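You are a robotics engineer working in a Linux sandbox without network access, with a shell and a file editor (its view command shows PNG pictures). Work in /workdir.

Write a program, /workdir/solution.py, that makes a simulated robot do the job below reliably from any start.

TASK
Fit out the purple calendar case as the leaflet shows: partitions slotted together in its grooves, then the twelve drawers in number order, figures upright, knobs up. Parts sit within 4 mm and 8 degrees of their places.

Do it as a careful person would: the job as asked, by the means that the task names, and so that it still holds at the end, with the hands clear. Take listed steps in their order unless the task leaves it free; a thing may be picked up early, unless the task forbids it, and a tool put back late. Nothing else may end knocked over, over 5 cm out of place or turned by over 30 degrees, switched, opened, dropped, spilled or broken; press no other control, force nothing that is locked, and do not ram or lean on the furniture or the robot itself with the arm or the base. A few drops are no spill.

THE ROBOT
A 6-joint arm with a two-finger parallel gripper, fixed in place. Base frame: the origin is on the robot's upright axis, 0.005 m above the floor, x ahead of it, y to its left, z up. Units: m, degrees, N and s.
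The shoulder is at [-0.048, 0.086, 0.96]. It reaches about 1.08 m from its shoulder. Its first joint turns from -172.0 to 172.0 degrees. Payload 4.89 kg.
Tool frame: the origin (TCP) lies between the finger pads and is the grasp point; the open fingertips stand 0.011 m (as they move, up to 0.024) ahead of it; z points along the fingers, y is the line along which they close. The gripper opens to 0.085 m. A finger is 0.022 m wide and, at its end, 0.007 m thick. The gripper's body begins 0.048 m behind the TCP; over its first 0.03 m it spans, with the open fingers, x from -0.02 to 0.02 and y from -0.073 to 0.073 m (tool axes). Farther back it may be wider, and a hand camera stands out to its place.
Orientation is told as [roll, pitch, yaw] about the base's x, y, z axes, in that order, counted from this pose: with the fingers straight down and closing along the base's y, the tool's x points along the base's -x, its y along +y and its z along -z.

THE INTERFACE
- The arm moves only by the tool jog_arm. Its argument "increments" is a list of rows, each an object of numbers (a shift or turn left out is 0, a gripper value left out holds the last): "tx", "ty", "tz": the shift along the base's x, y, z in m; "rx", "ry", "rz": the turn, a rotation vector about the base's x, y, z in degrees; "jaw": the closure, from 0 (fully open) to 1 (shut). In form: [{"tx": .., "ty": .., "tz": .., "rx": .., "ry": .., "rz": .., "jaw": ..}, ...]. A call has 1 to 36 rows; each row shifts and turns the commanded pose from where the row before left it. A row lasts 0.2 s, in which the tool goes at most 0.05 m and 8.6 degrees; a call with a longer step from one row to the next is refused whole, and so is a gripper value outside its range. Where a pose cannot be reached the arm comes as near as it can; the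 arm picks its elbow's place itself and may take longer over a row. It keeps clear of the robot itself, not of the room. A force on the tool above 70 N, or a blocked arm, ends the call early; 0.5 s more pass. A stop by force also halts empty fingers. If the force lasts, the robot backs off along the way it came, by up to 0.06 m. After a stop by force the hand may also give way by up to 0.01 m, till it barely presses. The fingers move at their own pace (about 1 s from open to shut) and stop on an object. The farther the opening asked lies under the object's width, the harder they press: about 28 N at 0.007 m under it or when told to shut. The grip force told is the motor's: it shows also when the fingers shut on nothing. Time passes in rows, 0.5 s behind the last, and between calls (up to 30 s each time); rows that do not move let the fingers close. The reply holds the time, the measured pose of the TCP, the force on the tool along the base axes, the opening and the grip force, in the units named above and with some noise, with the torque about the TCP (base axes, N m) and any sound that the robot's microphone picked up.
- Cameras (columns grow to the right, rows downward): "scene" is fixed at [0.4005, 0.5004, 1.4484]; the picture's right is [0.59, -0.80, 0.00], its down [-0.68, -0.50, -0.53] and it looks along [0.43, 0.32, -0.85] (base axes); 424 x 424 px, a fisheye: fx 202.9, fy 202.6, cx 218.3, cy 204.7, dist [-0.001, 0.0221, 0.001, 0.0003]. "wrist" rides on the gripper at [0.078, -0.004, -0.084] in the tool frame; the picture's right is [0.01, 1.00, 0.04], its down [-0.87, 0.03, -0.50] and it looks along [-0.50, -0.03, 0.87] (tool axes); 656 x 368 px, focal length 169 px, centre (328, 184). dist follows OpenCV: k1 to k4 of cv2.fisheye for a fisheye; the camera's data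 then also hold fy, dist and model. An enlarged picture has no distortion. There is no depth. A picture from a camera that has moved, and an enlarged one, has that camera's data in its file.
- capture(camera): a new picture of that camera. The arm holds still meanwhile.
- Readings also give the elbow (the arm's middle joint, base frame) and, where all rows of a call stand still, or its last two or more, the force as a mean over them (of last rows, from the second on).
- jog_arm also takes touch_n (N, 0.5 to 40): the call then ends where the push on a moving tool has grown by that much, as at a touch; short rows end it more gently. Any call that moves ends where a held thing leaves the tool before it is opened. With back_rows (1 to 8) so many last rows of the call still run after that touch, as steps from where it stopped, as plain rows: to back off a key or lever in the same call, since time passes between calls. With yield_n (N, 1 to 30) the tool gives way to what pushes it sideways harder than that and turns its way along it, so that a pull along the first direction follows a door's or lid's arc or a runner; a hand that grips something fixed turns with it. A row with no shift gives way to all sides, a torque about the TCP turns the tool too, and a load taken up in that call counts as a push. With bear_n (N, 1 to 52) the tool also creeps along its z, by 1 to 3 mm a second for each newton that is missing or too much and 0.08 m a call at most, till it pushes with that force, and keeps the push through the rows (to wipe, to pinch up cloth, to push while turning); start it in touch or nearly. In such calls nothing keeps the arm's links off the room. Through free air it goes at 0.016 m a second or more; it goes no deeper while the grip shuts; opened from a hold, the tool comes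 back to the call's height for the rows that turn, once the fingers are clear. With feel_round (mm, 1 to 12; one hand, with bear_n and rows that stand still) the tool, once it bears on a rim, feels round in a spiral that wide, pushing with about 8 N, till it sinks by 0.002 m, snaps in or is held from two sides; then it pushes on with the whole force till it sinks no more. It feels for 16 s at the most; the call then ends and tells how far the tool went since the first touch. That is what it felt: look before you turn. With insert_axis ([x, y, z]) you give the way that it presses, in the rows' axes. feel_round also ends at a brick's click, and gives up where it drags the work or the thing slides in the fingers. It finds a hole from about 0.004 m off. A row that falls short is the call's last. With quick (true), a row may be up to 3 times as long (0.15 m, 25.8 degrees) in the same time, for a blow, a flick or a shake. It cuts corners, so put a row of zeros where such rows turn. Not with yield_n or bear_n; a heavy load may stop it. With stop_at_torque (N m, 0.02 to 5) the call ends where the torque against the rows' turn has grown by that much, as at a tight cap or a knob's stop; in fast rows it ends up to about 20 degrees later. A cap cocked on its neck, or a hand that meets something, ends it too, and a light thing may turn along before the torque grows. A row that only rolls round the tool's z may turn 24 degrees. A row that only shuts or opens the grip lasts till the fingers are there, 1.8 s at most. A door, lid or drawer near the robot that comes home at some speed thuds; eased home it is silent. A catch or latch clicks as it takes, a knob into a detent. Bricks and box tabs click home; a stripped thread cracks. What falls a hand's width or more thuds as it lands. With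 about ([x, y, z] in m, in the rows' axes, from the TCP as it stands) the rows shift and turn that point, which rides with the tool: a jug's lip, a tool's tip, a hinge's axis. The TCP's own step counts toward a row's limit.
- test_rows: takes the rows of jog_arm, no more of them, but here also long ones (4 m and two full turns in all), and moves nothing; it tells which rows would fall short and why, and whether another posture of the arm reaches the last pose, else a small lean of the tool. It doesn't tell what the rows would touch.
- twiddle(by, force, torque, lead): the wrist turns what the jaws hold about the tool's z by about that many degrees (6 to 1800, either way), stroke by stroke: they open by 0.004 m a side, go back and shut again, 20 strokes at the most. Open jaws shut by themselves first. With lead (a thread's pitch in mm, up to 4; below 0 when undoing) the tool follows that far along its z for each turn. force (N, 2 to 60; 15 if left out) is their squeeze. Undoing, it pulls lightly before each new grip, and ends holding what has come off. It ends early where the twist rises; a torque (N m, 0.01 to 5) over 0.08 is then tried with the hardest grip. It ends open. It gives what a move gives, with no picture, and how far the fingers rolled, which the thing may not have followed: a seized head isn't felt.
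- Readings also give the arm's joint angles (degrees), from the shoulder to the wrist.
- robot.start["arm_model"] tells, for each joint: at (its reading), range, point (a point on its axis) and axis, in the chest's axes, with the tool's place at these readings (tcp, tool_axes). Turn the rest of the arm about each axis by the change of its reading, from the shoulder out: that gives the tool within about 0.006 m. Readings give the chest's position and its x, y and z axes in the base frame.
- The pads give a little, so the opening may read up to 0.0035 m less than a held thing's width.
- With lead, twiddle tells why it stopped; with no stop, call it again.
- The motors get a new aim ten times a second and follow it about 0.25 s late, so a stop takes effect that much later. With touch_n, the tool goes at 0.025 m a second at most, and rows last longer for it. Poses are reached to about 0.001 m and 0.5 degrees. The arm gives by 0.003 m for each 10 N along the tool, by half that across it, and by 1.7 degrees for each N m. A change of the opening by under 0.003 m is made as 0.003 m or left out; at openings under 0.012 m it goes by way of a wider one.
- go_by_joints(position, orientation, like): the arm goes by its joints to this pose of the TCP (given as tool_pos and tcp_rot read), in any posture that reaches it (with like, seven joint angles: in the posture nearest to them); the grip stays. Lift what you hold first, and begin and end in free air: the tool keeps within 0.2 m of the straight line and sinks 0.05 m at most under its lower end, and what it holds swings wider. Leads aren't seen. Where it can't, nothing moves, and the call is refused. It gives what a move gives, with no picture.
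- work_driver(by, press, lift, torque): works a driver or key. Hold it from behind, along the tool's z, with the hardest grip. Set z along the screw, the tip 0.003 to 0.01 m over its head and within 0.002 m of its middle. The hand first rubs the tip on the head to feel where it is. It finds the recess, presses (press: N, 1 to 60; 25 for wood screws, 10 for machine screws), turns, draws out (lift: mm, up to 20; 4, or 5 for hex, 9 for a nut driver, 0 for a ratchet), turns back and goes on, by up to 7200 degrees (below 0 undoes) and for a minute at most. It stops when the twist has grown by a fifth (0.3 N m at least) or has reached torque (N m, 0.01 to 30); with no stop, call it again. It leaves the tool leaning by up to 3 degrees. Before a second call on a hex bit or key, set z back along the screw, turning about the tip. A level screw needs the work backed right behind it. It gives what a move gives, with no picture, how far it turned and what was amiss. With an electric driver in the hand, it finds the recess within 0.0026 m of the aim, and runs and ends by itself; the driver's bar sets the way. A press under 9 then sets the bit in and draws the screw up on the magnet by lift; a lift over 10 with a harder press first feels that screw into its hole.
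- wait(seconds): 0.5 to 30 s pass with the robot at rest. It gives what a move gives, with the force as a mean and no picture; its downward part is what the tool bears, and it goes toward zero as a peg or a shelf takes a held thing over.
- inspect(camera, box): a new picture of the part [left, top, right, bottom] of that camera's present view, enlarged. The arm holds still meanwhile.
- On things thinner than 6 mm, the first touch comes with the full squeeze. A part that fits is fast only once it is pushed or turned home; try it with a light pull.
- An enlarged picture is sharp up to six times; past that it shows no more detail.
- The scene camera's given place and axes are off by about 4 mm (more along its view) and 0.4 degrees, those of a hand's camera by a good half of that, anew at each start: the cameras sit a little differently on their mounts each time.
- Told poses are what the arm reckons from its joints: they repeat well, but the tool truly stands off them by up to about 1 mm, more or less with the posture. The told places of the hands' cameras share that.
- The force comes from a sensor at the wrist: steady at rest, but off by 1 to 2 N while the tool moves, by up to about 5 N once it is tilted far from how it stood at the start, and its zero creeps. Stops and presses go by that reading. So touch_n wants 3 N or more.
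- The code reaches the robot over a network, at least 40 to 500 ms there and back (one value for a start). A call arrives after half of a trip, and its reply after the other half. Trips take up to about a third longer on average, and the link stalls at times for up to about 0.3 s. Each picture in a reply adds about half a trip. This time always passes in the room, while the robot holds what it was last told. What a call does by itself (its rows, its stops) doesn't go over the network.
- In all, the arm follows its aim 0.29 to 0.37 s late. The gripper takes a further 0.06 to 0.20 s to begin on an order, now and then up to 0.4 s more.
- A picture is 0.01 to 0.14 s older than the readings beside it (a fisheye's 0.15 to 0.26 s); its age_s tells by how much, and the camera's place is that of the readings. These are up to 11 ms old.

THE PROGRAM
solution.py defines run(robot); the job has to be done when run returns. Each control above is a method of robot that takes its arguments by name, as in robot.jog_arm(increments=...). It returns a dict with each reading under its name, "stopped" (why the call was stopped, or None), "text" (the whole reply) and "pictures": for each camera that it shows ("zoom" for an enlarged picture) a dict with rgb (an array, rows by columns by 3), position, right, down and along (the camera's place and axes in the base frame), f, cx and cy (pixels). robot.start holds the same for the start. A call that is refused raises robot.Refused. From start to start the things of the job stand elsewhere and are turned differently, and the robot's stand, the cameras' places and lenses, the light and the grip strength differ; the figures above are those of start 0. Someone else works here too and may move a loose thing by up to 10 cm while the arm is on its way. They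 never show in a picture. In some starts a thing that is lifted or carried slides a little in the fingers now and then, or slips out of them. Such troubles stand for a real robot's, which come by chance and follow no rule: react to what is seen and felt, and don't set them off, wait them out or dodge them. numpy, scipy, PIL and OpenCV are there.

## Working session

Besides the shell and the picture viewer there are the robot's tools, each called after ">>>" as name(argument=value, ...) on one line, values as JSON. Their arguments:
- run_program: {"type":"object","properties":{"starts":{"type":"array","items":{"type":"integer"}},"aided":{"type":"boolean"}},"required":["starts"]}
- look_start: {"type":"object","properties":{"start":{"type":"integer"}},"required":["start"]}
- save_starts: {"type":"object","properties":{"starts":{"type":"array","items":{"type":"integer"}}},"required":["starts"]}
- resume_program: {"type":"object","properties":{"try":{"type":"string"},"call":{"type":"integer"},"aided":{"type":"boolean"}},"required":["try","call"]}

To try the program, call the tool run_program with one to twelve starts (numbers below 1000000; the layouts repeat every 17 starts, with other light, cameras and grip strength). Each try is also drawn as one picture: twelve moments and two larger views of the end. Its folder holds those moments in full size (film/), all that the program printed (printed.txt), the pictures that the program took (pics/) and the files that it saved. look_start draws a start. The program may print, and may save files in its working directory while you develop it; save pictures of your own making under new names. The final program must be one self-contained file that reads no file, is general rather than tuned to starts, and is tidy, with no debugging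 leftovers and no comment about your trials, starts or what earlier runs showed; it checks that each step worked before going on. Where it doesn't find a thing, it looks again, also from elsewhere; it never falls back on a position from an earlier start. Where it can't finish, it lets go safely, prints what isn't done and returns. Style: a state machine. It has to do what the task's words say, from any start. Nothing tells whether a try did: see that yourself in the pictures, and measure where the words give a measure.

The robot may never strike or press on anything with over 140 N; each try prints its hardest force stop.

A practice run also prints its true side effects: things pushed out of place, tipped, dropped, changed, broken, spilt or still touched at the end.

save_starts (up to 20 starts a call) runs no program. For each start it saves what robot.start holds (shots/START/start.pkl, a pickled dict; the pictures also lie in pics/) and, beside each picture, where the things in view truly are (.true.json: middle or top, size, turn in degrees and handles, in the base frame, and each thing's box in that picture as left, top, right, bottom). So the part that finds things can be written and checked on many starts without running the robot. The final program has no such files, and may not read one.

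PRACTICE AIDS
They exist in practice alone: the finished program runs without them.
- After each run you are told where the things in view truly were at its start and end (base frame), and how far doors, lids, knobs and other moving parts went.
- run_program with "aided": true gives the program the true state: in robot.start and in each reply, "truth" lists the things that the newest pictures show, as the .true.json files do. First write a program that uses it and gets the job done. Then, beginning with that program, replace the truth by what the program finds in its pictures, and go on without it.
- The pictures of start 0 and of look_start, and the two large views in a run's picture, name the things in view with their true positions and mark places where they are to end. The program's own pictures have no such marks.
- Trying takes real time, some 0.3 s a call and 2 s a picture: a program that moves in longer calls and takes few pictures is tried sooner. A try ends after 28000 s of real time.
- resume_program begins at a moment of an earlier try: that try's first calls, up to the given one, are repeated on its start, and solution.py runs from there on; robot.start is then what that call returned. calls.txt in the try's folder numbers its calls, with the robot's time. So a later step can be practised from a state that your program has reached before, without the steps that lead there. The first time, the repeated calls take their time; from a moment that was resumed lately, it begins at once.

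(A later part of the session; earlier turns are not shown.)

```bash
cd /workdir && cat src/80_job.py
```

```text
# ---------------------------------------------------------------- the state machine

State = Enum("State", "FIND_CASE MEASURE_CASE SURVEY CHOOSE SEARCH APPROACH TAKE DRAW DRAG SET_DOWN REGRIP "
                      "CARRY INSERT CHECK INSPECT RECOVER GIVE_UP WITHDRAW END")

# Where the camera is pointed to look over the work top: so far ahead, and so far left of a line.
SURVEY = [(0.62, 0), (0.62, -0.24), (0.88, -0.24), (0.62, -0.48), (0.88, -0.48), (0.88, 0), (0.85, 0.28), (0.6, 0.28)]

# Where the camera stands to see one place from all sides, and the hand's yaw there.
ALL_SIDES = [((-0.06, 0.03, 0.26), 0), ((-0.03, -0.13, 0.23), 70), ((0.04, 0, 0.27), 0), ((-0.03, 0.13, 0.23), -70),
             ((-0.15, 0, 0.22), 0)]


class Job:
    """Each state is a method that returns the next one, or raises Trouble."""

    def __init__(self, robot):
        self.robot = robot
        self.arm = Arm(robot)
        self.eye = Eye(robot, self.arm)
        self.steps = Counter()      # by part
        self.setbacks = Counter()   # by part, and by part and state
        self.failed = None          # the state in which the last trouble came
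        self.sighting = None        # roughly where the case is
        self.table = None
        self.part = None            # the part being worked on
        self.purpose = None         # the state that it is taken for
        self.plan = None
        self.hold = None            # its pose in the tool frame, while it is held
        self.motion = None          # how the stand is to be drawn by it
        self.drawn = np.eye(4)      # how the stand has been drawn so far

    def run(self):
        state = State.FIND_CASE
        while state is not State.END:
            self.steps[self.part] += 1
            if self.steps[self.part] > 120 and state is not State.WITHDRAW:
                state = State.GIVE_UP
            try:
                state = getattr(self, state.name.lower())()
            except (Trouble, self.robot.Refused) as trouble:
                print(f"{state.name}: {trouble}")
                state = self.after_trouble(state)
        left = [part.name for part in self.table.parts if not part.done] if self.table else ["the whole job"]
        print("Not done: " + ", ".join(left) if left else "The case is fitted out.")

    def after_trouble(self, state):
        if state in (State.GIVE_UP, State.WITHDRAW):
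            return State(state.value + 1)
        self.failed = state
        self.setbacks.update([self.part, (self.part, state)])
        return State.RECOVER if self.setbacks[self.part, state] < (3 if state is State.SEARCH else 10) else State.GIVE_UP

    # ------------------------------------------------------------ looking

    def elsewhere(self, state, by):
        """A level shift that differs after each setback in this state."""
        again = self.setbacks[self.part, state]
        return turn("z", 130 * again)[:, 0] * by * min(again, 1)

    def look_at(self, point, radius, offset, yaw=0.0):
        """The elbow stands out to the right, so the camera goes no farther that way than parts were seen."""
        place = point + offset
        place[1] = max(place[1], min(0.0, self.table.known_ground[:, 1].min() + 0.04) if self.table else 0.0)
        self.travel(self.eye.facing(point, place, yaw))
        return self.eye.look(point + radius * np.array([turn("z", a)[0] for a in range(0, 360, 30)]))

    def look_round(self, start):
        """Pictures of the whole work top."""
        for x, y in SURVEY:
            point = start + (x, y, 0)
            yield self.look_at(point, 0.2, ((0.55 - point[0]) / 3, 0, 0.34))

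    def look_at_partitions(self, pose):
        centre = np.r_[pose[:2, 3], self.table.z + 0.03]
        across = turn("z", heading(pose))[:, 1]
        across *= np.sign(across @ self.arm.inward(centre))
        views = [self.look_at(centre, 0.19, across * aside + UP * height)
                 for aside, height in ((-0.06, 0.3), (0.05, 0.3), (0.16, 0.26))]
        return self.table.note_partitions(views, centre)

    def follow_case(self):
        """Brings the case's pose up to date from where the hand is. Returns whether it was still there."""
        table, view = self.table, self.eye.look(self.table.rim)
        if self.hold is not None:
            view.hide(apply(view.tool @ self.hold, self.part.corners))
        fit = fit_pose([view], scaled(case_outline(), table.unit), table.case,
                       [0.005, 0.005, 0.0005, 0.01, 0.01, 3], [0.004, 0.002, 0.001])
        if fit.quality > 0.7:
            table.case = flat(*fit.pose[:2, 3], table.case[2, 3], heading(fit.pose))
        return fit.quality > 0.7

    def find_case_again(self):
        table = self.table
        for offset in ((-0.03, 0, 0.36), (-0.1, 0.08, 0.34), (-0.1, -0.08, 0.34)):
            fit, _ = sight_case(self.look_at(table.case[:3, 3], 0.25, offset), table.case[:3, 3], 0.28, [table.unit])
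            if fit.quality > 0.5:
                yaw = heading(table.case) + wrap(heading(fit.pose) - heading(table.case), 180)
                table.case = flat(*fit.pose[:3, 3], yaw)
                self.follow_case()
                return
        raise Trouble("the case isn't where it was")

    def follow_hold(self):
        """Brings the part's pose in the hand up to date."""
        view = self.eye.look(apply(self.arm.pose @ self.hold, self.part.corners))
        fit = self.part.refit_held(view, view.tool @ self.hold)
        if fit.quality > 0.6:
            self.hold = inverse(view.tool) @ fit.pose

    # ------------------------------------------------------------ moving and holding

    def travel(self, goal):
        """Goes up, across and down, so that the hand and what it holds pass over the case and the parts."""
        start, z = self.arm.aim, goal[2, 3]
        if self.table:
            points = hand_points(round(self.arm.gap, 2))
            if self.hold is not None:
                points = np.vstack([points, apply(self.hold, self.part.corners)])
            lowest = min((points @ T[2, :3]).min() for T in [start] + self.arm.way(start, goal))
            z = self.table.overhead(self.part if self.hold is not None else None) - lowest
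        self.arm.move(*(at_height(T, max(z, T[2, 3])) for T in (start, goal)), goal)

    def holding(self):
        return abs(self.arm.gap - self.plan.grip.width) < min(0.004, 0.6 * self.plan.grip.width)

    def make_sure_of_hold(self):
        if not self.holding():
            raise Trouble(f"{self.part.name} isn't between the fingers")

    def let_go(self):
        self.part.put(self.arm.pose @ self.hold)
        self.hold = None
        self.arm.set_gap(max(self.plan.grip.gap - 0.004, self.arm.gap + 0.004))
        self.arm.move(backed_off(self.arm.aim), raised(backed_off(self.arm.aim), 0.03), step=0.02)

    def put_back(self):
        origin = self.part.pose @ inverse(self.hold)
        self.travel(raised(frame(origin[:3, 3], self.arm.aim[:3, :3]) if self.plan.grip.scoop else origin, 0.06))
        self.arm.probe(raised(self.arm.aim, -0.062))
        self.let_go()

    def press(self, point, force):
        """Presses on a point in the case with shut fingers. Returns how far above it they were stopped."""
        tool = tips_at(point, hand_axes(yaw_and_tilt(self.arm.aim[:3, :3])[0]))
        self.travel(raised(tool, DEPTH * self.table.unit + 0.012))
        if self.arm.gap > 0.002:
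            self.arm.set_gap(0)
        if not self.arm.probe(raised(tool, 0.005), force):
            self.arm.probe(raised(tool, -0.007), force, step=0.002)
        return self.arm.pose[2, 3] - tool[2, 3]

    def plans(self):
        """What to take the part for, and how: the best first."""
        table, part = self.table, self.part
        if self.motion is not None:
            yield State.DRAW, table.plan(part, part.pose, [self.motion @ part.pose], part.grips, table.in_stand())
        yield State.CARRY, table.plan_seating(part, part.pose)
        yield State.SET_DOWN, table.plan_rest(part, part.pose, part.grips_at(table, part.pose))
        yield State.DRAG, table.plan_drag(part)
        raise Trouble(f"the hand can't get at {part.name}")

    # ------------------------------------------------------------ states

    def find_case(self):
        z = self.robot.start["chest position"][2] - 0.17
        for view in self.look_round(self.elsewhere(State.FIND_CASE, 0.07) + (0, 0.25, z)):
            fit, _ = sight_case(view, view.middle(z), 0.38, UNITS)
            if fit.quality > 0.3:
                self.sighting = fit.pose[:3, 3] + self.elsewhere(State.MEASURE_CASE, 0.015)
                return State.MEASURE_CASE
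        raise Trouble("the case isn't in view")

    def measure_case(self):
        """Finds the case's height and size from two sides, then its front, then all of it more closely."""
        views = [self.look_at(self.sighting, 0.17, (-0.02, aside, 0.3)) for aside in (-0.05, 0.05)]
        (left, unit), (right, _) = (sight_case(view, self.sighting, 0.2, UNITS) for view in views)
        if min(left.quality, right.quality) < 0.6:
            raise Trouble("the case's rim isn't clear")
        first, baseline = views[0].pose[:3, 3], views[1].pose[:3, 3] - views[0].pose[:3, 3]
        stretch = baseline @ baseline / ((baseline + left.pose[:3, 3] - right.pose[:3, 3]) @ baseline)
        case, unit = flat(*(first + (left.pose[:3, 3] - first) * stretch), heading(left.pose)), unit * stretch

        fronts = sorted((case, case @ flat(0, 0, 0, 180)), key=lambda T: T[:3, 1] @ self.arm.inward(T[:3, 3]))
        for front, back in (fronts, fronts[::-1]):
            out = -front[:3, 1]
            yaw = np.clip(wrap(heading(front) + 90), -80, 80)
            views.append(self.look_at(case[:3, 3] + 0.04 * out, 0.14, 0.17 * out + 0.24 * UP, yaw))
            labelled = has_label(views[-1], front, unit)
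            if labelled is not None:
                break
        else:
            raise Trouble("the case's label isn't in view")

        views += [self.look_at(case[:3, 3], 0.13, turn("z", yaw) @ (-back_off, 0, height), yaw)
                  for yaw, back_off, height in ((80, 0.07, 0.2), (0, 0.1, 0.19), (0, 0.0, 0.18), (-80, 0.07, 0.2))]
        fit, unit, correction = measure_case(views, front if labelled else back, unit)
        if fit.quality < 0.85:
            raise Trouble("the pictures of the case don't agree")
        self.eye.correction = correction
        self.table = Table(self.arm, fit.pose, unit)
        return State.SURVEY

    def survey(self):
        table, views, sightings = self.table, [], []
        for view in self.look_round(self.elsewhere(State.SURVEY, 0.07) + table.case[:3, 3] * (0, 1, 1)):
            views.append(view)
            sightings += table.upright_drawers(view)
            table.note_drawers(sightings)
        poses = [pose for pose, _ in table.loose_partitions(views, table.case[:3, 3], 0.7)]
        for _ in range(2):
            if poses and any(part.pose is None for part in table.partitions):
                middle = np.mean([pose[:3, 3] for pose in poses if distance(pose, poses[0]) < 0.22], axis=0)
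                poses = self.look_at_partitions(frame(middle, poses[0][:3, :3]))
        for part in table.parts:
            part.learn_tint(views)
        missing = [part.name for part in table.parts if part.pose is None]
        if missing and self.setbacks[self.part, State.SURVEY] < 2:
            raise Trouble("not found: " + ", ".join(missing))
        return State.CHOOSE

    def choose(self):
        """The next part of the leaflet; the stand is drawn nearer if need be, and put back by its last partition."""
        table = self.table
        part = next((part for part in table.parts if not part.done), None)
        self.part, self.motion = part, None
        if part is None:
            return State.INSPECT
        if part.pose is None:
            return State.SEARCH
        if table.height_in_seat(part) is not None and self.setbacks[part, State.CHECK] < 2:
            return State.CHECK
        if table.in_stand() == [part] and np.abs(apply(self.drawn, part.near) - part.near).max() > 0.005:
            self.motion = inverse(self.drawn)
        elif part in table.in_stand() and not table.is_handy(part, part.pose, AWKWARD):
            self.part, self.motion = table.plan_draw(part)
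        return State.APPROACH

    def search(self):
        """Looks for the part where it was last, where it was first, then all over the work top."""
        table, part = self.table, self.part
        self.find_case_again()
        if part in table.in_stand():
            self.look_at_partitions(part.pose)
            return State.CHOOSE
        part.pose = None
        places = [place[:2] for place in (part.near, part.home) if place is not None]
        for place in places + list(np.add(SURVEY, (0, table.case[1, 3]))):
            centre = np.r_[place, table.z + 0.03] + self.elsewhere(State.SEARCH, 0.04)
            views = [self.look_at(centre, 0.14 + part.size[0] / 4, offset, yaw) for offset, yaw in ALL_SIDES]
            table.note_part(part, views, centre)
            if part.pose is not None:
                return State.CHOOSE
        raise Trouble(f"{part.name} isn't in view")

    def approach(self):
        """Brings the open fingers over the part, and looks whether it is still there."""
        part = self.part
        for _ in range(3):
            self.purpose, self.plan = next((purpose, plan) for purpose, plan in self.plans() if plan)
            self.travel(raised(backed_off(way_of(self.plan.grip, part.pose)[0]), part.standoff))
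            self.arm.set_gap(self.plan.grip.gap)
            fit = part.refit(self.eye.look(apply(part.pose, part.corners)), part.pose)
            if fit.quality < (0.7 if is_upright(part.pose) else 0.4):
                raise Trouble(f"{part.name} isn't where it was")
            shift = distance(fit.pose, part.pose)
            part.put(fit.pose)
            if shift < 0.005 and self.arm.reaches(*way_of(self.plan.grip, part.pose), spare=0.003):
                return State.DRAG if self.purpose is State.DRAG else State.TAKE
        raise Trouble(f"{part.name} doesn't keep its place")

    def take(self):
        arm, grip = self.arm, self.plan.grip
        way = way_of(grip, self.part.pose)
        ready = backed_off(way[0])
        self.table.misses.append(way[0])
        arm.move(ready)
        arm.settle(ready)
        if arm.probe(arm.aim @ inverse(ready) @ way[0], force=5) and distance(arm.pose, way[0]) > 0.004:
            arm.move(ready, step=0.01)
            raise Trouble(f"the fingers met something at {self.part.name}")
        if grip.feel:
            arm.probe(backed_off(arm.aim, -grip.feel), step=0.001)
        if grip.scoop:
            arm.move(*way[1:], step=0.003)
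        arm.set_gap(0)
        # The fingers set the part square between them; the rest of the hand's error stays in the hold.
        error = inverse(arm.pose) @ way[-1]
        self.hold = nudge(np.r_[error[:3, 3], spin_of(error[:3, :3])] * (1, 0, 1, 0, 1, 0)) @ inverse(grip.tool)
        self.make_sure_of_hold()
        self.table.misses.pop()
        return self.purpose

    def draw(self):
        table, before = self.table, self.arm.pose
        stopped = self.arm.probe(self.motion @ self.arm.aim, force=10, step=0.004)
        motion = self.arm.pose @ inverse(before) if stopped else self.motion
        self.drawn = motion @ self.drawn
        table.stand = [(motion @ pose, box) for pose, box in table.stand]
        self.let_go()
        self.look_at_partitions(self.part.pose)
        if stopped:
            raise Trouble("the stand met something")
        return State.CHOOSE

    def drag(self):
        arm, part = self.arm, self.part
        start = part.pose @ self.plan.grip.tool
        arm.move(backed_off(start))
        if not (arm.probe(start) or arm.probe(raised(start, -0.01), step=0.002)):
            raise Trouble(f"{part.name} isn't under the fingers")
        arm.follow([frame(self.plan.target[:3, 3] - part.pose[:3, 3]) @ arm.aim], 0.0015, bear_n=4)
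        arm.move(raised(arm.aim, 0.04), step=0.01)
        part.put(self.plan.target)
        return State.SEARCH

    def set_down(self):
        """Puts the part on a rest from which it can be taken in a better way."""
        arm = self.arm
        arm.move(raised(arm.aim, 0.02), step=0.008)
        self.travel(raised(self.plan.target @ inverse(self.hold), 0.04))
        self.make_sure_of_hold()
        self.follow_hold()
        tool = self.plan.target @ inverse(self.hold)
        arm.move(at_height(tool, arm.aim[2, 3]))
        arm.probe(raised(tool, -0.001), step=0.003)
        self.make_sure_of_hold()
        if isinstance(self.part, Partition) and is_upright(self.plan.target):
            return State.REGRIP
        self.let_go()
        return State.SEARCH

    def regrip(self):
        """Lets a partition settle on the rim between loose fingers, takes it anew and sees where it ends."""
        arm, table, part = self.arm, self.table, self.part
        part.put(self.plan.target)
        grips = [grip for grip in part.grips if grip.firm and grip.tool[1, 1] * self.plan.grip.tool[1, 1] > 0]
        plan = table.plan(part, part.pose, table.seats(part), grips)
        if plan is None:
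            self.let_go()
            return State.SEARCH
        arm.set_gap(part.size[1] + 0.005)
        arm.move(part.pose @ plan.grip.tool, step=0.005)
        arm.set_gap(0)
        self.purpose, self.plan, self.hold = State.CARRY, plan, inverse(plan.grip.tool)
        self.make_sure_of_hold()
        lifted = raised(arm.aim, 0.025)
        arm.move(lifted, frame(lifted[:3, 0] * (0.035, 0.035, 0)) @ lifted, step=0.012)
        self.hold = self.hold @ frame((part.slide_seen(self.eye, arm.pose @ self.hold), 0, 0))
        return State.CARRY

    def carry(self):
        """Brings the part over its seat, till the case and the part in the hand are seen to be in line."""
        arm, table, part = self.arm, self.table, self.part
        seat = min(part.seats, key=lambda seat: angle(table.case @ seat, self.plan.target))
        height = table.overhead(part) + part.size[2]
        arm.move(raised(arm.aim, 0.02), step=0.012)
        for _ in range(5):
            self.travel(at_height(table.case @ seat, height) @ inverse(self.hold))
            self.make_sure_of_hold()
            if not self.follow_case():
                self.find_case_again()
                continue
            self.follow_hold()
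            self.plan = self.plan._replace(target=table.case @ seat)
            if distance(arm.pose @ self.hold, at_height(self.plan.target, height)) < 0.004:
                return State.INSERT
        raise Trouble(f"{part.name} doesn't come in line with its seat")

    def insert(self):
        arm, depth = self.arm, self.part.size[2]
        aside = self.elsewhere(State.INSERT, 0.0012) * (self.setbacks[self.part, State.INSERT] > 1)
        home = self.plan.target @ frame(aside) @ inverse(self.hold)
        mouth = raised(home, depth + 0.004)
        arm.move(at_height(home, arm.aim[2, 3]))
        if not arm.probe(mouth):
            arm.settle(mouth)
            arm.probe(raised(arm.aim, -depth - 0.005))
        self.make_sure_of_hold()
        if arm.pose[2, 3] - home[2, 3] > depth - 0.008:
            raise Trouble(f"{self.part.name} caught on an edge")
        if arm.pose[2, 3] - home[2, 3] > 0.003:
            arm.probe(at_height(arm.aim, home[2, 3]), force=10, step=0.003)
        self.let_go()
        return State.CHECK

    def check(self):
        """A partition is pressed home and felt to be flush; a drawer is seen in its cell, and pressed if in doubt."""
        table, part = self.table, self.part
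        doubt = self.setbacks[part] or (table.height_in_seat(part) or 1) > 0.002
        if not self.follow_case():
            self.find_case_again()
        seat = table.seats(part)[0]
        part.put(seat)
        if isinstance(part, Drawer):
            view = self.look_at(seat[:3, 3], 0.05, self.elsewhere(State.CHECK, 0.04) + 0.19 * UP)
            if not part.shows_figure(view, seat):
                raise Trouble(f"{part.name} isn't seen in its cell")
        if isinstance(part, Partition) or doubt:
            for force in (5, 15):
                proud = np.array([self.press(point, force) for point in apply(seat, part.pressing_points)])
                if proud.max() < 0.001:
                    break
            if np.abs(proud).max() > 0.003:
                raise Trouble(f"{part.name} doesn't sit home")
        part.done = True
        return State.CHOOSE

    def inspect(self):
        table = self.table
        self.find_case_again()
        views = [self.look_at(table.case[:3, 3], 0.13, self.elsewhere(State.INSPECT, 0.03) + (-0.01, aside, 0.22))
                 for aside in (-0.04, 0.04)]
        for drawer in table.drawers:
            drawer.done = any(drawer.shows_figure(view, table.seats(drawer)[0]) for view in views)
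        if not all(drawer.done for drawer in table.drawers):
            raise Trouble("not every drawer is seen in its cell")
        return State.WITHDRAW

    def recover(self):
        """Goes on with a part that is still held, levelling a partition that has caught; else looks for it."""
        arm, part = self.arm, self.part
        if self.table is None:
            return State.FIND_CASE
        if part is None:
            return State.SURVEY if self.failed is State.SURVEY else State.CHOOSE
        if self.hold is None:
            return State.SEARCH
        if self.failed is State.TAKE or self.purpose is State.DRAW:
            self.let_go()
        elif self.holding():
            if self.failed is State.INSERT and isinstance(part, Partition):
                rest = self.table.plan_rest(part, raised(arm.pose @ self.hold, 0.02), [self.plan.grip])
                self.purpose, self.plan = (State.SET_DOWN, rest) if rest else (self.purpose, self.plan)
            return self.purpose
        elif arm.gap > 0.001:
            self.put_back()
        else:
            here = apply(arm.pose @ self.hold, part.centre)
            part.near = here + np.clip((part.near - here) / 2, -0.035, 0.035)
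            part.pose, self.hold = None, None
            arm.move(raised(arm.aim, 0.05))
        return State.SEARCH

    def give_up(self):
        if self.hold is not None and self.arm.gap > 0.001:
            self.put_back()
        return State.WITHDRAW

    def withdraw(self):
        if self.hold is not None:
            self.let_go()
        self.arm.move(raised(self.arm.aim, 0.1))
        return State.END


def run(robot):
    Job(robot).run()
```

```bash
cd /workdir && cat src/60_parts.py src/70_table.py
```

```text
# ---------------------------------------------------------------- the parts

# A way to take a part, in the part's frame: the tool's pose once it holds the part, the opening to come
# with, the width that the fingers should then find, how unsafe it is, whether the part can be seated by
# it, the poses that the open fingers go through if they have to lift an edge before they shut, and how
# much farther they go to feel for what the part lies on.
Grip = namedtuple("Grip", "tool gap width cost firm scoop feel", defaults=(False, (), 0.0))


def tips_at(point, axes, gap=0.0):
    return frame(point, axes) @ frame((0, 0, -tip_length(gap)))


def way_of(grip, pose):
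    """The poses that the open fingers go through to take a part at this pose."""
    return pose @ np.array(grip.scoop or [grip.tool])


def backed_off(tool, by=0.025):
    return tool @ frame((0, 0, -by))


def is_upright(pose):
    return lean(pose) < 0.5


def turned_about(point, axes):
    return frame(point, axes) @ frame(-np.asarray(point))


def tint(colours):
    shade = np.log(colours + 5)
    return shade - shade.mean(-1, keepdims=True)


class Part:
    """A part's frame lies in the middle of its top. Its seats are given in the case's frame.

    Each kind tells from how high it is looked at before it is taken (standoff), how much room it wants on a
    rest (elbow_room), and from what lean it may go straight to its seat (greatest_lean)."""

    def __init__(self, name, size, outline, seats, unit):
        self.name, self.seats, self.unit = name, seats, unit
        self.size = np.array([*size, DEPTH]) * unit
        self.centre = -UP * self.size / 2
        self.outline = scaled(outline, unit)
        self.boxes = [box_corners(-self.size / 2, self.size / 2) + self.centre]
        self.skin, self.normals = box_skin(self.size / 2)
        self.pose = None        # None while it is lost
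        self.home = None        # where it was first seen
        self.near = None        # where to look for it
        self.tint = None
        self.done = False

    @property
    def corners(self):
        return np.vstack(self.boxes)

    def put(self, pose):
        self.pose, self.near = self.at_rest(pose), apply(pose, self.centre)
        self.home = self.near if self.home is None else self.home

    def tints(self, views, pose):
        """The tints on the faces that the part would turn to the camera at this pose."""
        found = []
        for view in views:
            colours, shown = view.colours(apply(pose, self.skin))
            found.append(tint(colours[shown & ((view.seen_from(pose, self.skin) * self.normals).sum(1) > 0.25)]))
        return np.vstack(found)

    def grips_at(self, table, pose):
        return self.grips

    def learn_tint(self, views):
        tints = [] if self.pose is None else self.tints(views, self.pose)
        self.tint = np.median(tints, axis=0) if len(tints) else None

    def recognise(self, views, guess):
        """Fits the part's box, turns it the way that its marks show, and tells how like the part it looks."""
        outline = box_outline(self.size / 2, np.int32(self.size / 0.004 + 1))
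        fit = fit_pose(views, outline, guess, [0.004] * 3 + [4] * 3, [0.003, 0.002, 0.001])
        tints = self.tints(views, fit.pose)
        if fit.quality < 0.6 or len(tints) < 50:
            return Fit(fit.pose, 0.0)
        alike = np.abs(tints - (np.median(tints, axis=0) if self.tint is None else self.tint)).max(1) < 0.1
        poses = [fit.pose @ turned_about(self.centre, axes) for axes in self.symmetries]
        pose = max(poses, key=lambda T: self.marks(views, T) + 0.05 * T[2, 2])
        quality = fit.quality * contrast(views, outline, fit.pose) * alike.mean() + self.marks(views, pose) / 3
        return Fit(fit_pose(views, self.outline, pose, [0.002] * 3 + [2] * 3, [0.002, 0.001]).pose, quality)


class Partition(Part):
    standoff = 0.045
    elbow_room = -0.001
    greatest_lean = 1
    symmetries = np.eye(3), turn("x", 180)

    def __init__(self, length, offset, unit):
        seat = flat(0, offset * unit, 0, 0) if length == LONG else flat(offset * unit, 0, 0, 90)
        super().__init__("a long partition" if length == LONG else "a short partition", (length, BOARD),
                         partition_outline(length), [seat, seat @ flat(0, 0, 0, 180)], unit)
        self.length = length
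        self.pressing_points = np.outer((-1, 1), ((length - PITCH) / 2 * unit, 0, 0))
        self.grips = [*self.face_grips(), *self.scooping_grips(), *self.edge_grips()]

    def face_grips(self):
        """By its faces, from the top edge; best near the middle, beside the slot."""
        for yaw, tilt in product((0, 180), range(-25, 41, 5)):
            axes = hand_axes(yaw, (0, tilt))
            best = 0.015 * np.sign(axes[0, 0]) * (self.length == LONG)
            for x, depth in product(either_way(self.size[0] / 2 - 0.01, 0.015), (0.018, 0.01)):
                firm = depth > 0.015 and abs(x - best) < (0.001 if self.length == LONG else 0.035)
                if firm or tilt % 20 == 0:
                    cost = max(0, -0.2 * tilt) + 400 * abs(x - best) + 25 * (depth < 0.015)
                    yield Grip(tips_at((x, 0, -depth), axes), 0.022 if firm else 0.016, self.size[1], cost, firm)

    def scooping_grips(self):
        """The same for a board that leans or lies: one finger goes under the top edge and raises it."""
        gap = 0.028
        for x, yaw, tilt, side, rise in product(either_way(0.03, 0.015), (0, 180), (-20, 0, 20), (-1, 1), (20, 35, 45)):
            tool, scoop = tips_at((x, 0, -0.018), hand_axes(yaw, (0, tilt))), []
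            for roll, short in (-6, 0.005), (rise / 3, 0.003), (rise - 12, -0.001):
                top = turned_about(2 * self.centre, turn("x", side * roll))[:3, 3]
                scoop.append(frame(top, turn("x", side * rise)) @ frame((0, side * (self.size[1] - gap) / 2, short)) @ tool)
            yield Grip(tool, gap, self.size[1], 15 + rise / 3 + 400 * abs(x) + abs(tilt) / 2, False, scoop)

    def edge_grips(self):
        """Across its height, for a board that lies."""
        for x, yaw, side, tilt in product(either_way(self.size[0] / 2 - 0.02, 0.012), (0, 180), (-90, 90), (-20, 0, 20)):
            tips = x, 0, 0.011 * np.sin(np.radians(abs(tilt))) - 0.001
            tool = frame(self.centre, turn("x", side)) @ tips_at(tips, hand_axes(yaw, (0, tilt)), self.size[2])
            yield Grip(tool, self.size[2] + 0.011, self.size[2], 300 * abs(x) + abs(tilt), feel=0.0045)

    def lies_well(self, table, pose):
        """Whether it lies with room under its top edge, and is borne at its foot even if it shifts a little."""
        room = np.array(list(product(either_way(0.014, 0.002), (-0.005, 0.005), 0.004 + either_way(0.014, 0.002))))
        footing = box_corners((-0.015, 0, 0.005 - self.size[2]), (0.015, 0, 0.003 - self.size[2] / 2))
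        return table.clearance(apply(pose, room), [self]) > 0 and all(
            table.bears(self, pose @ frame(shift), footing) for shift in ((-0.008, 0, 0), (0.008, 0, 0), (0, 0, -0.008)))

    def grips_at(self, table, pose):
        can_scoop = lean(pose) < 75 or self.lies_well(table, pose)
        return [grip for grip in self.grips if can_scoop or not grip.scoop]

    def rests(self, table):
        """Places on the case's rim to take it anew from: standing across a corner, else lying with its top free."""
        upright, lying = [], []
        for signs, yaw, back in product(box_corners((-1, -1), (1, 1)), (30, 45, 60), (0, 180)):
            middle = (CASE_HALF - CASE_WALL - PITCH * turn("z", yaw)[:2, 0]) * signs * self.unit
            upright.append(table.case @ flat(*middle, self.size[2], back - yaw * signs.prod()))
        outermost = CASE_HALF * self.unit - self.size[2] / 2 + 0.013
        for x, y, yaw, side in product(either_way(1, 0.25), either_way(1, 0.5), range(0, 360, 15), (-90, 90)):
            place = table.case @ flat(*outermost * (x, y), self.size[1] / 2, yaw)
            pose = place @ frame(axes=turn("x", side)) @ frame(-self.centre)
            if all(self.lies_well(table, pose @ frame((0, 0, error))) for error in (-0.002, 0.002)):
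                lying.append(pose)
        return upright, lying

    def marks(self, views, pose):
        """How well its slots show."""
        top, faces = (-4 if self.length == LONG else 20 - DEPTH), ((0, 1, 0), (0, -1, 0))
        sides = [edge((x + side, 0, top), (x + side, 0, top - 16), 8, faces)
                 for x in slots_of(self.length) for side in (-0.6 * BOARD, 0.6 * BOARD)]
        return contrast(views, scaled(np.vstack(sides), self.unit), pose)

    def at_rest(self, pose):
        """A board that only leans a little in its slot is taken as upright over its foot; one nearly flat, as flat."""
        if abs(pose[2, 1]) > 0.998 and abs(pose[2, 0]) < 0.02:
            return turned_about(apply(pose, self.centre), spin(swing(pose[:3, 1], UP * pose[2, 1]))) @ pose
        if lean(pose) > 8 or abs(pose[2, 0]) > 0.025:
            return pose
        return flat(*apply(pose, 1.4 * self.centre)[:2], pose[2, 3], heading(pose))

    def refit(self, view, pose):
        """Seen edge on, the top shows the board's place along and across it, and its heading."""
        if not is_upright(pose):
            return fit_pose([view], self.outline, pose, [0.0003] * 3 + [0.2] * 3, [0.002, 0.001])
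        top = self.outline[self.outline[:, 2] == 0]
        pose = best_pose([view], top, pose, 2.0, y=either_way(0.008, 0.0004), rz=either_way(4, 0.4))
        pose = best_pose([view], top, pose, 2.0, x=either_way(0.006, 0.0003))
        return fit_pose([view], top, pose, [0.002, 0.001, 0.0003, 0.01, 0.01, 1], [0.001, 0.0005])

    def refit_held(self, view, pose):
        top = self.outline[self.outline[:, 2] == 0]
        top[:, 6:9] = 0
        return fit_pose([view], top, pose, [1e-6, 0.001, 1e-6, 0.001, 0.001, 1], [0.001, 0.0005])

    def slide_seen(self, eye, pose):
        """How far along its length the held board is off this pose, by where its top's colour ends."""
        side = np.sign(pose[:3, 0] @ eye.arm.pose[:3, 0])
        offsets = either_way(0.018, 0.0001)
        line = apply(pose, np.outer(side * (self.size[0] / 2 + offsets), (1, 0, 0)))
        colours, shown = eye.look(line).colours(line)
        shade = cv2.GaussianBlur(np.log(colours[shown] + 12), (1, 7), 0)
        change = np.linalg.norm(shade[12:] - shade[:-12], axis=1)
        if change.max(initial=0) < 0.2:
            raise Trouble(f"the end of {self.name} isn't in view")
        first = np.argmax(change > 0.2)
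        return side * offsets[shown][first + change[first:first + 14].argmax() + 6]


class Drawer(Part):
    standoff = 0.02
    elbow_room = 0.008
    greatest_lean = 70
    symmetries = Rotation.create_group("O").as_matrix()

    def __init__(self, number, unit):
        row, column = divmod(number - 1, 4)
        seat = frame(np.array([column - 1.5, 1 - row, 0]) * PITCH * unit)
        super().__init__(f"drawer {number}", (DRAWER, DRAWER), drawer_outline(), [seat], unit)
        self.number = number
        self.knob = np.array([0, KNOB_AT, 0.6 * KNOB_HEIGHT]) * unit
        self.pressing_points = np.array([[0, KNOB_AT, KNOB_HEIGHT]]) * unit
        self.boxes.append(box_corners((-KNOB_RADIUS, KNOB_AT - KNOB_RADIUS, 0),
                                      (KNOB_RADIUS, KNOB_AT + KNOB_RADIUS, KNOB_HEIGHT)) * unit)
        self.grips = [*self.knob_grips(), *self.body_grips()]

    def knob_grips(self):
        """By its knob, from any side."""
        for yaw, tilt in product(range(0, 360, 15), (-90, -75, -60, -50, -40, -30, -20, -10, 0, 15, 30, 40, 50, 75, 90)):
            tool = tips_at((0, self.knob[1], 0.002 + 0.011 * np.sin(np.radians(abs(tilt)))), hand_axes(yaw, (0, tilt)))
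            if box_distance(apply(tool, hand_points(0.034)), np.eye(4), self.boxes[0]) > 0:
                yield Grip(tool, 0.034, 2 * KNOB_RADIUS * self.unit, abs(tilt) / 10, -30 <= tilt <= 15)

    def body_grips(self):
        """Across its body, clear of the knob."""
        for axis, around, yaw in product(range(3), range(0, 360, 15), (0, 180)):
            closing = np.eye(3)[axis]
            axes = spin(closing * around) @ spin(swing(np.eye(3)[1], closing)) @ hand_axes(yaw)
            tool = tips_at(self.centre - 0.007 * axes[:, 2], axes, self.size[axis])
            if axis != 2 or axes[1, 2] > 0.4:
                yield Grip(tool, self.size[axis] + 0.016, self.size[axis], (30, 50, 40)[axis])

    def rests(self, table):
        """Places to take it anew from, where drawers have stood: upright, else on a side."""
        places = [flat(*drawer.home[:2], table.z, yaw) for drawer in table.drawers if drawer.home is not None
                  for yaw in range(0, 360, 30)]
        sides = [frame(UP * self.size[0] / 2, turn("zx", (roll, 90))) @ frame(-self.centre) for roll in (0, 90, 180, 270)]
        return [raised(place, self.size[2]) for place in places], [place @ side for place in places[::2] for side in sides]

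    def marks(self, views, pose):
        """How well its knob and its figure show; below zero where they are missed."""
        gold = [0.0]
        for view in views:
            sight = self.knob + np.outer(np.arange(0, 0.06, 0.002), view.seen_from(pose, self.knob))
            colours, shown = view.colours(apply(pose, self.knob + box_corners([-0.002] * 3, [0.002] * 3)))
            if shown.all() and box_distance(sight, np.eye(4), self.boxes[0]) > 0.001:
                gold.append(np.clip(np.median(-1.5 * tint(colours)[:, 2]) - 0.6, -0.2, 0.4))
        if max(gold) == 0:
            return sum(gold) / len(views)
        number, likeness = max((read_figure(view, pose, self.unit) for view in views), key=lambda read: read[1])
        return max(gold) + np.mean(gold) + (likeness > 0.65) * (0.5 if number == self.number else 0.0)

    def shows_figure(self, view, pose):
        number, likeness = read_figure(view, pose, self.unit)
        return number == self.number and likeness > 0.55

    def at_rest(self, pose):
        return pose if lean(pose) > 2 else flat(*pose[:3, 3], heading(pose))

    def refit(self, view, pose):
        if not is_upright(pose):
            return fit_pose([view], self.outline, pose, [0.001] * 3 + [0.5] * 3, [0.002, 0.001, 0.0005])
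        shifts = either_way(0.008, 0.001)
        pose = best_pose([view], self.outline, pose, 3.0, x=shifts, y=shifts, rz=either_way(6, 2))
        return fit_pose([view], self.outline, pose, [0.005, 0.005, 0.002, 0.01, 0.01, 3], [0.002, 0.002, 0.001, 0.0005])

    def refit_held(self, view, pose):
        return fit_pose([view], self.outline, pose, [0.003] * 3 + [4] * 3, [0.004, 0.002, 0.001, 0.0005])
# ---------------------------------------------------------------- what stands on the table

Plan = namedtuple("Plan", "grip target cost")


def awkwardness(tools):
    """A cost for each of a stack of tool poses, for being turned and tilted."""
    axes = tools[..., :3, :3] @ DOWN
    twist = np.arctan2(axes[..., 1, 0] - axes[..., 0, 1], axes[..., 0, 0] + axes[..., 1, 1])
    tilt = np.degrees(np.arccos(axes[..., 2, 2].clip(-1, 1)))
    return np.where(tilt < 62, twist ** 2 + (tilt / 8) ** 2, np.inf)


class Table:
    """The case, the stand and the parts as last seen, and the room that they leave the hand."""

    def __init__(self, arm, case, unit):
        self.arm, self.case, self.unit = arm, case, unit
        self.z = case[2, 3] - CASE_HEIGHT * unit
        self.box = box_corners(np.r_[-CASE_HALF, -CASE_HEIGHT], np.r_[CASE_HALF, 0]) * unit
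        sides = [(self.box[self.box @ out > 0], out) for out in np.vstack([np.eye(3)[:2], -np.eye(3)[:2]])]
        self.walls = [np.vstack([side, side - out * (CASE_WALL + CASE_LINER) * unit]) for side, out in sides]
        self.partitions = ([Partition(LONG, offset, unit) for offset in slots_of(SHORT)]
                           + [Partition(SHORT, offset, unit) for offset in slots_of(LONG)])
        self.drawers = [Drawer(number, unit) for number in range(1, 13)]
        self.parts = self.partitions + self.drawers
        self.stand = []         # its base and rails, as boxes
        self.misses = []        # tool poses at which a grip has failed

    @property
    def rim(self):
        return apply(self.case, self.box[1::2])

    @property
    def known_ground(self):
        """Points of the table where things of the job have stood; the room between them is free."""
        return np.vstack([self.rim] + [point for part in self.parts for point in (part.home, part.near)
                                       if point is not None])

    def overhead(self, held):
        """A height that is clear of all but the part that is held."""
        tops = [apply(pose, box)[:, 2].max() for pose, box in self.solids([held])]
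        return max(self.case[2, 3] + KNOB_HEIGHT * self.unit, *tops) + 0.012

    def in_free_room(self, point, margin):
        return depth_among(point, np.vstack([self.known_ground, self.arm.pivot])) > -margin

    def over_case(self, point):
        return (np.abs(apply(inverse(self.case), point)[:2]) < CASE_HALF * self.unit + 0.004).all()

    def seats(self, part):
        return [self.case @ seat for seat in part.seats]

    def height_in_seat(self, part):
        """How far a part stands out of its seat; None if it isn't in there."""
        for seat in self.seats(part):
            offset = apply(inverse(seat), part.pose[:3, 3])
            if np.abs(offset[:2]).max() < 0.003 and offset[2] < 0.6 * part.size[2] and angle(part.pose, seat) < 6:
                return offset[2]
        return None

    def in_stand(self):
        return [part for part in self.partitions if not part.done and part.pose is not None and is_upright(part.pose)
                and abs(part.pose[2, 3] - self.z - (DEPTH + STAND_BASE) * self.unit) < STAND_BASE * self.unit / 2
                and not self.over_case(part.near)]

    def solids(self, leaving_out):
        """Everything but these parts, as boxes: (pose, corners)."""
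        boxes = [(self.case, wall) for wall in self.walls] + self.stand
        return boxes + [(self.seats(part)[0] if part.done else part.pose, box) for part in self.parts
                        if part.pose is not None and part not in leaving_out for box in part.boxes]

    def clearance(self, points, leaving_out):
        points = points[points[:, 2] < self.case[2, 3] + 0.03]
        return min(box_distance(points, pose, box) for pose, box in self.solids(leaving_out))

    def touching(self, points, part, within=0.002):
        """Which of the points lie in or on anything but this part."""
        return np.any([beyond_box(points, pose, box).max(1) < within for pose, box in self.solids([part])], axis=0)

    def bears(self, part, pose, points):
        """Whether these points of a part lie between the places where it rests on something."""
        skin = apply(pose, part.skin)
        borne = skin[self.touching(skin, part)]
        return len(borne) > 0 and all(depth_among(point, borne) > 0 for point in apply(pose, points))

    # ------------------------------------------------------------ taking in what is seen

    def upright_drawers(self, view, in_case=False):
        """The drawers that stand on the table, or those in the case, as (number, fit)."""
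        top = self.case[2, 3] if in_case else self.z + DEPTH * self.unit
        found = sight_drawers(view, view.middle(top), 0.3, self.unit)
        return [(number, fit) for number, fit in found.items() if self.over_case(fit.pose[:3, 3]) == in_case]

    def note_drawers(self, sightings):
        """Takes in the best sighting of each drawer and each place."""
        seen = []
        for number, fit in sorted(sightings, key=lambda entry: -entry[1].quality):
            drawer = self.drawers[number - 1]
            there = [other for other in self.drawers if other.pose is not None and distance(fit.pose, other.pose) < 0.03]
            if not any(other.done or other in seen for other in (drawer, *there)):
                for other in there:
                    other.pose = None
                drawer.put(fit.pose)
                seen.append(drawer)

    def loose_partitions(self, views, centre, radius):
        found = sight_partitions(views, np.r_[centre[:2], self.z], radius, self.unit)
        return [(fit.pose, length) for fit, length in found if not self.over_case(fit.pose[:3, 3])]

    def note_partitions(self, views, centre):
        """Takes in the standing partitions, the farthest from the robot first. Returns their poses."""
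        found = self.loose_partitions(views, centre, 0.25)
        for kind in (LONG, SHORT):
            parts = [part for part in self.partitions if part.length == kind and not part.done]
            poses = [pose for pose, length in found if length == kind][:len(parts)]
            for part in parts:
                part.pose = None
            for part, pose in zip(parts, sorted(poses, key=lambda T: -np.hypot(*T[:2, 3]))):
                part.put(pose)
        poses = [part.pose for part in self.partitions if part.pose is not None and not part.done]
        if len(poses) == len(self.partitions):
            middle = min(poses, key=lambda T: sum(distance(T, other) for other in poses))
            self.stand = [(at_height(middle, self.z), box_corners(*box) * self.unit) for box in STAND]
        return poses

    def note_part(self, part, views, centre):
        """Takes in the part if the views show it, in whatever pose, apart from all that is known."""
        radius = 0.2
        if isinstance(part, Drawer):
            self.note_drawers([sighting for view, in_case in product(views[:3:2], (False, True))
                               for sighting in self.upright_drawers(view, in_case)])
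        if part.pose is not None:
            centre, radius = part.near, 0.05
        lines = lines_in_room(views, part.size[0])
        lines = lines[(lines[..., 2].min(1) > self.z - 0.003) & (lines[..., 2].max(1) < self.z + 0.14)
                      & (np.linalg.norm(lines.mean(1) - centre, axis=1) < radius)]
        for pose, box in self.solids([part]):
            lines = lines[beyond_box(lines, pose, box).max((1, 2)) > 0.003]
        core = part.centre + (part.skin - part.centre) * (0.5, 0.5, 0.3)
        fits = [part.recognise(views, guess) for guess in sight_boxes(views, lines, part.size)
                if self.touching(apply(guess, core), part).mean() < 0.25]
        fit = max(fits, key=lambda entry: entry.quality, default=Fit(None, 0.0))
        if fit.quality > 0.62:
            part.put(fit.pose)

    # ------------------------------------------------------------ planning

    def has_missed(self, tool):
        return any(distance(tool, miss) < 0.004 and angle(tool, miss) < 12 for miss in self.misses)

    def admits(self, tools, gap, moving):
        """Whether the hand can come along its fingers to the first of these poses, go through them, and leave."""
        poses = [*tools, backed_off(tools[0], 0.012), backed_off(tools[0])]
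        if not self.arm.reaches(*poses, raised(tools[-1], 0.08), raised(poses[-1], 0.045)):
            return False
        if self.arm.posture(tools[0]).forearm < self.z + 0.14 or not self.in_free_room(apply(tools[0], -0.2 * UP), 0.04):
            return False
        hands = (apply(tool, hand_points(gap)) for tool in poses)
        return all(hand[:, 2].min() > self.z - 0.0005 and self.clearance(hand, moving) > 0.0005 for hand in hands)

    def plan(self, part, pose, targets, grips, moving=(), suits=lambda target: True):
        """The handiest way to bring a part from this pose to one of the targets by one of the grips, or None."""
        if not targets or not grips:
            return None
        tools, places, moving = np.array([grip.tool for grip in grips]), np.array(targets), [part, *moving]
        ways = [way_of(grip, pose) for grip in grips]
        costs = (np.array([grip.cost for grip in grips]) + awkwardness(np.array([way[0] for way in ways])))[:, None]
        costs = costs + awkwardness(places @ tools[:, None])
        lengths = np.linalg.norm(places[:, :3, 3] - pose[:3, 3], axis=1)
        can_take = cache(lambda i: not self.has_missed(ways[i][0]) and self.admits(ways[i], grips[i].gap, moving))
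        can_stay = cache(lambda k: suits(targets[k]))
        order = np.argsort(costs + 40 * lengths, axis=None)[:np.isfinite(costs).sum()]
        for i, k in zip(*np.unravel_index(order, costs.shape)):
            if can_take(i) and self.admits([targets[k] @ tools[i]], grips[i].gap, moving) and can_stay(k):
                return Plan(grips[i], targets[k], costs[i, k])
        return None

    def plan_seating(self, part, pose, moving=()):
        if lean(pose) > part.greatest_lean:
            return None
        return self.plan(part, pose, self.seats(part), [grip for grip in part.grips if grip.firm], moving)

    def is_handy(self, part, pose, limit, moving=()):
        plan = self.plan_seating(part, pose, moving)
        return plan is not None and plan.cost < limit

    def plan_rest(self, part, pose, grips):
        """To a rest where it is upright, or else to one from which it can be brought to such a rest."""
        points = np.vstack([part.skin, part.corners])
        upright, lying = ([T for T in rests if self.clearance(apply(T, points), [part]) > part.elbow_room]
                          for rests in part.rests(self))
        return self.plan(part, pose, upright, grips) or self.plan(
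            part, pose, lying, grips, suits=lambda rest: self.plan(part, rest, upright, part.grips))

    def plan_drag(self, part):
        """To slide a part into the open under the shut fingertips."""
        skin = apply(part.pose, part.skin)
        middle = skin[np.abs(part.skin[:, 0]) < 0.025]

        def merit(shift):
            blocked = np.mean([self.touching(skin + share * shift, part, -0.001) for share in np.linspace(0.1, 1, 10)])
            return (min(self.clearance(middle + shift, [part]), 0.05) - 2 * blocked
                    + 0.3 * shift @ self.arm.inward(part.near) + self.in_free_room(part.near + shift, 0.02))

        rising = part.normals @ part.pose[2, :3]
        top = skin[rising == rising.max()].mean(0) + 0.004 * UP
        grips = [Grip(inverse(part.pose) @ tips_at(top, hand_axes(yaw, (0, tilt))), 0.0, 0.0, 0.0)
                 for yaw, tilt in product(range(0, 360, 20), (0, -15, -30, -45))]
        shifts = sorted((0.04 * turn("z", yaw)[0] for yaw in range(0, 360, 15)), key=merit, reverse=True)
        return next(filter(None, (self.plan(part, part.pose, [frame(shift) @ part.pose], grips) for shift in shifts)), None)

    def plan_draw(self, part):
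        """A partition by which to draw the stand along, and the motion, that bring this part within reach."""
        parts = self.in_stand()
        handle = min(parts, key=lambda other: np.linalg.norm(other.near - self.arm.pivot))
        toward = handle.pose[:3, 1] * np.sign(handle.pose[:3, 1] @ self.arm.inward(handle.near))
        moves = sorted(product(np.arange(0, 0.11, 0.015), either_way(18, 6)), key=lambda m: 400 * m[0] + abs(m[1]))
        for shift, yaw in moves:
            motion = frame(turn("z", yaw / 2) @ toward * shift) @ turned_about(handle.near, turn("z", yaw))
            swept = np.vstack([apply(motion @ other.pose, other.outline[:, :3] * (1, 12, 1)) for other in parts])
            if (self.clearance(swept[swept[:, 2] > self.z + 0.03], parts) > 0.003
                    and self.is_handy(part, motion @ part.pose, 0.6 * AWKWARD, parts)):
                return handle, motion
        return part, None
```

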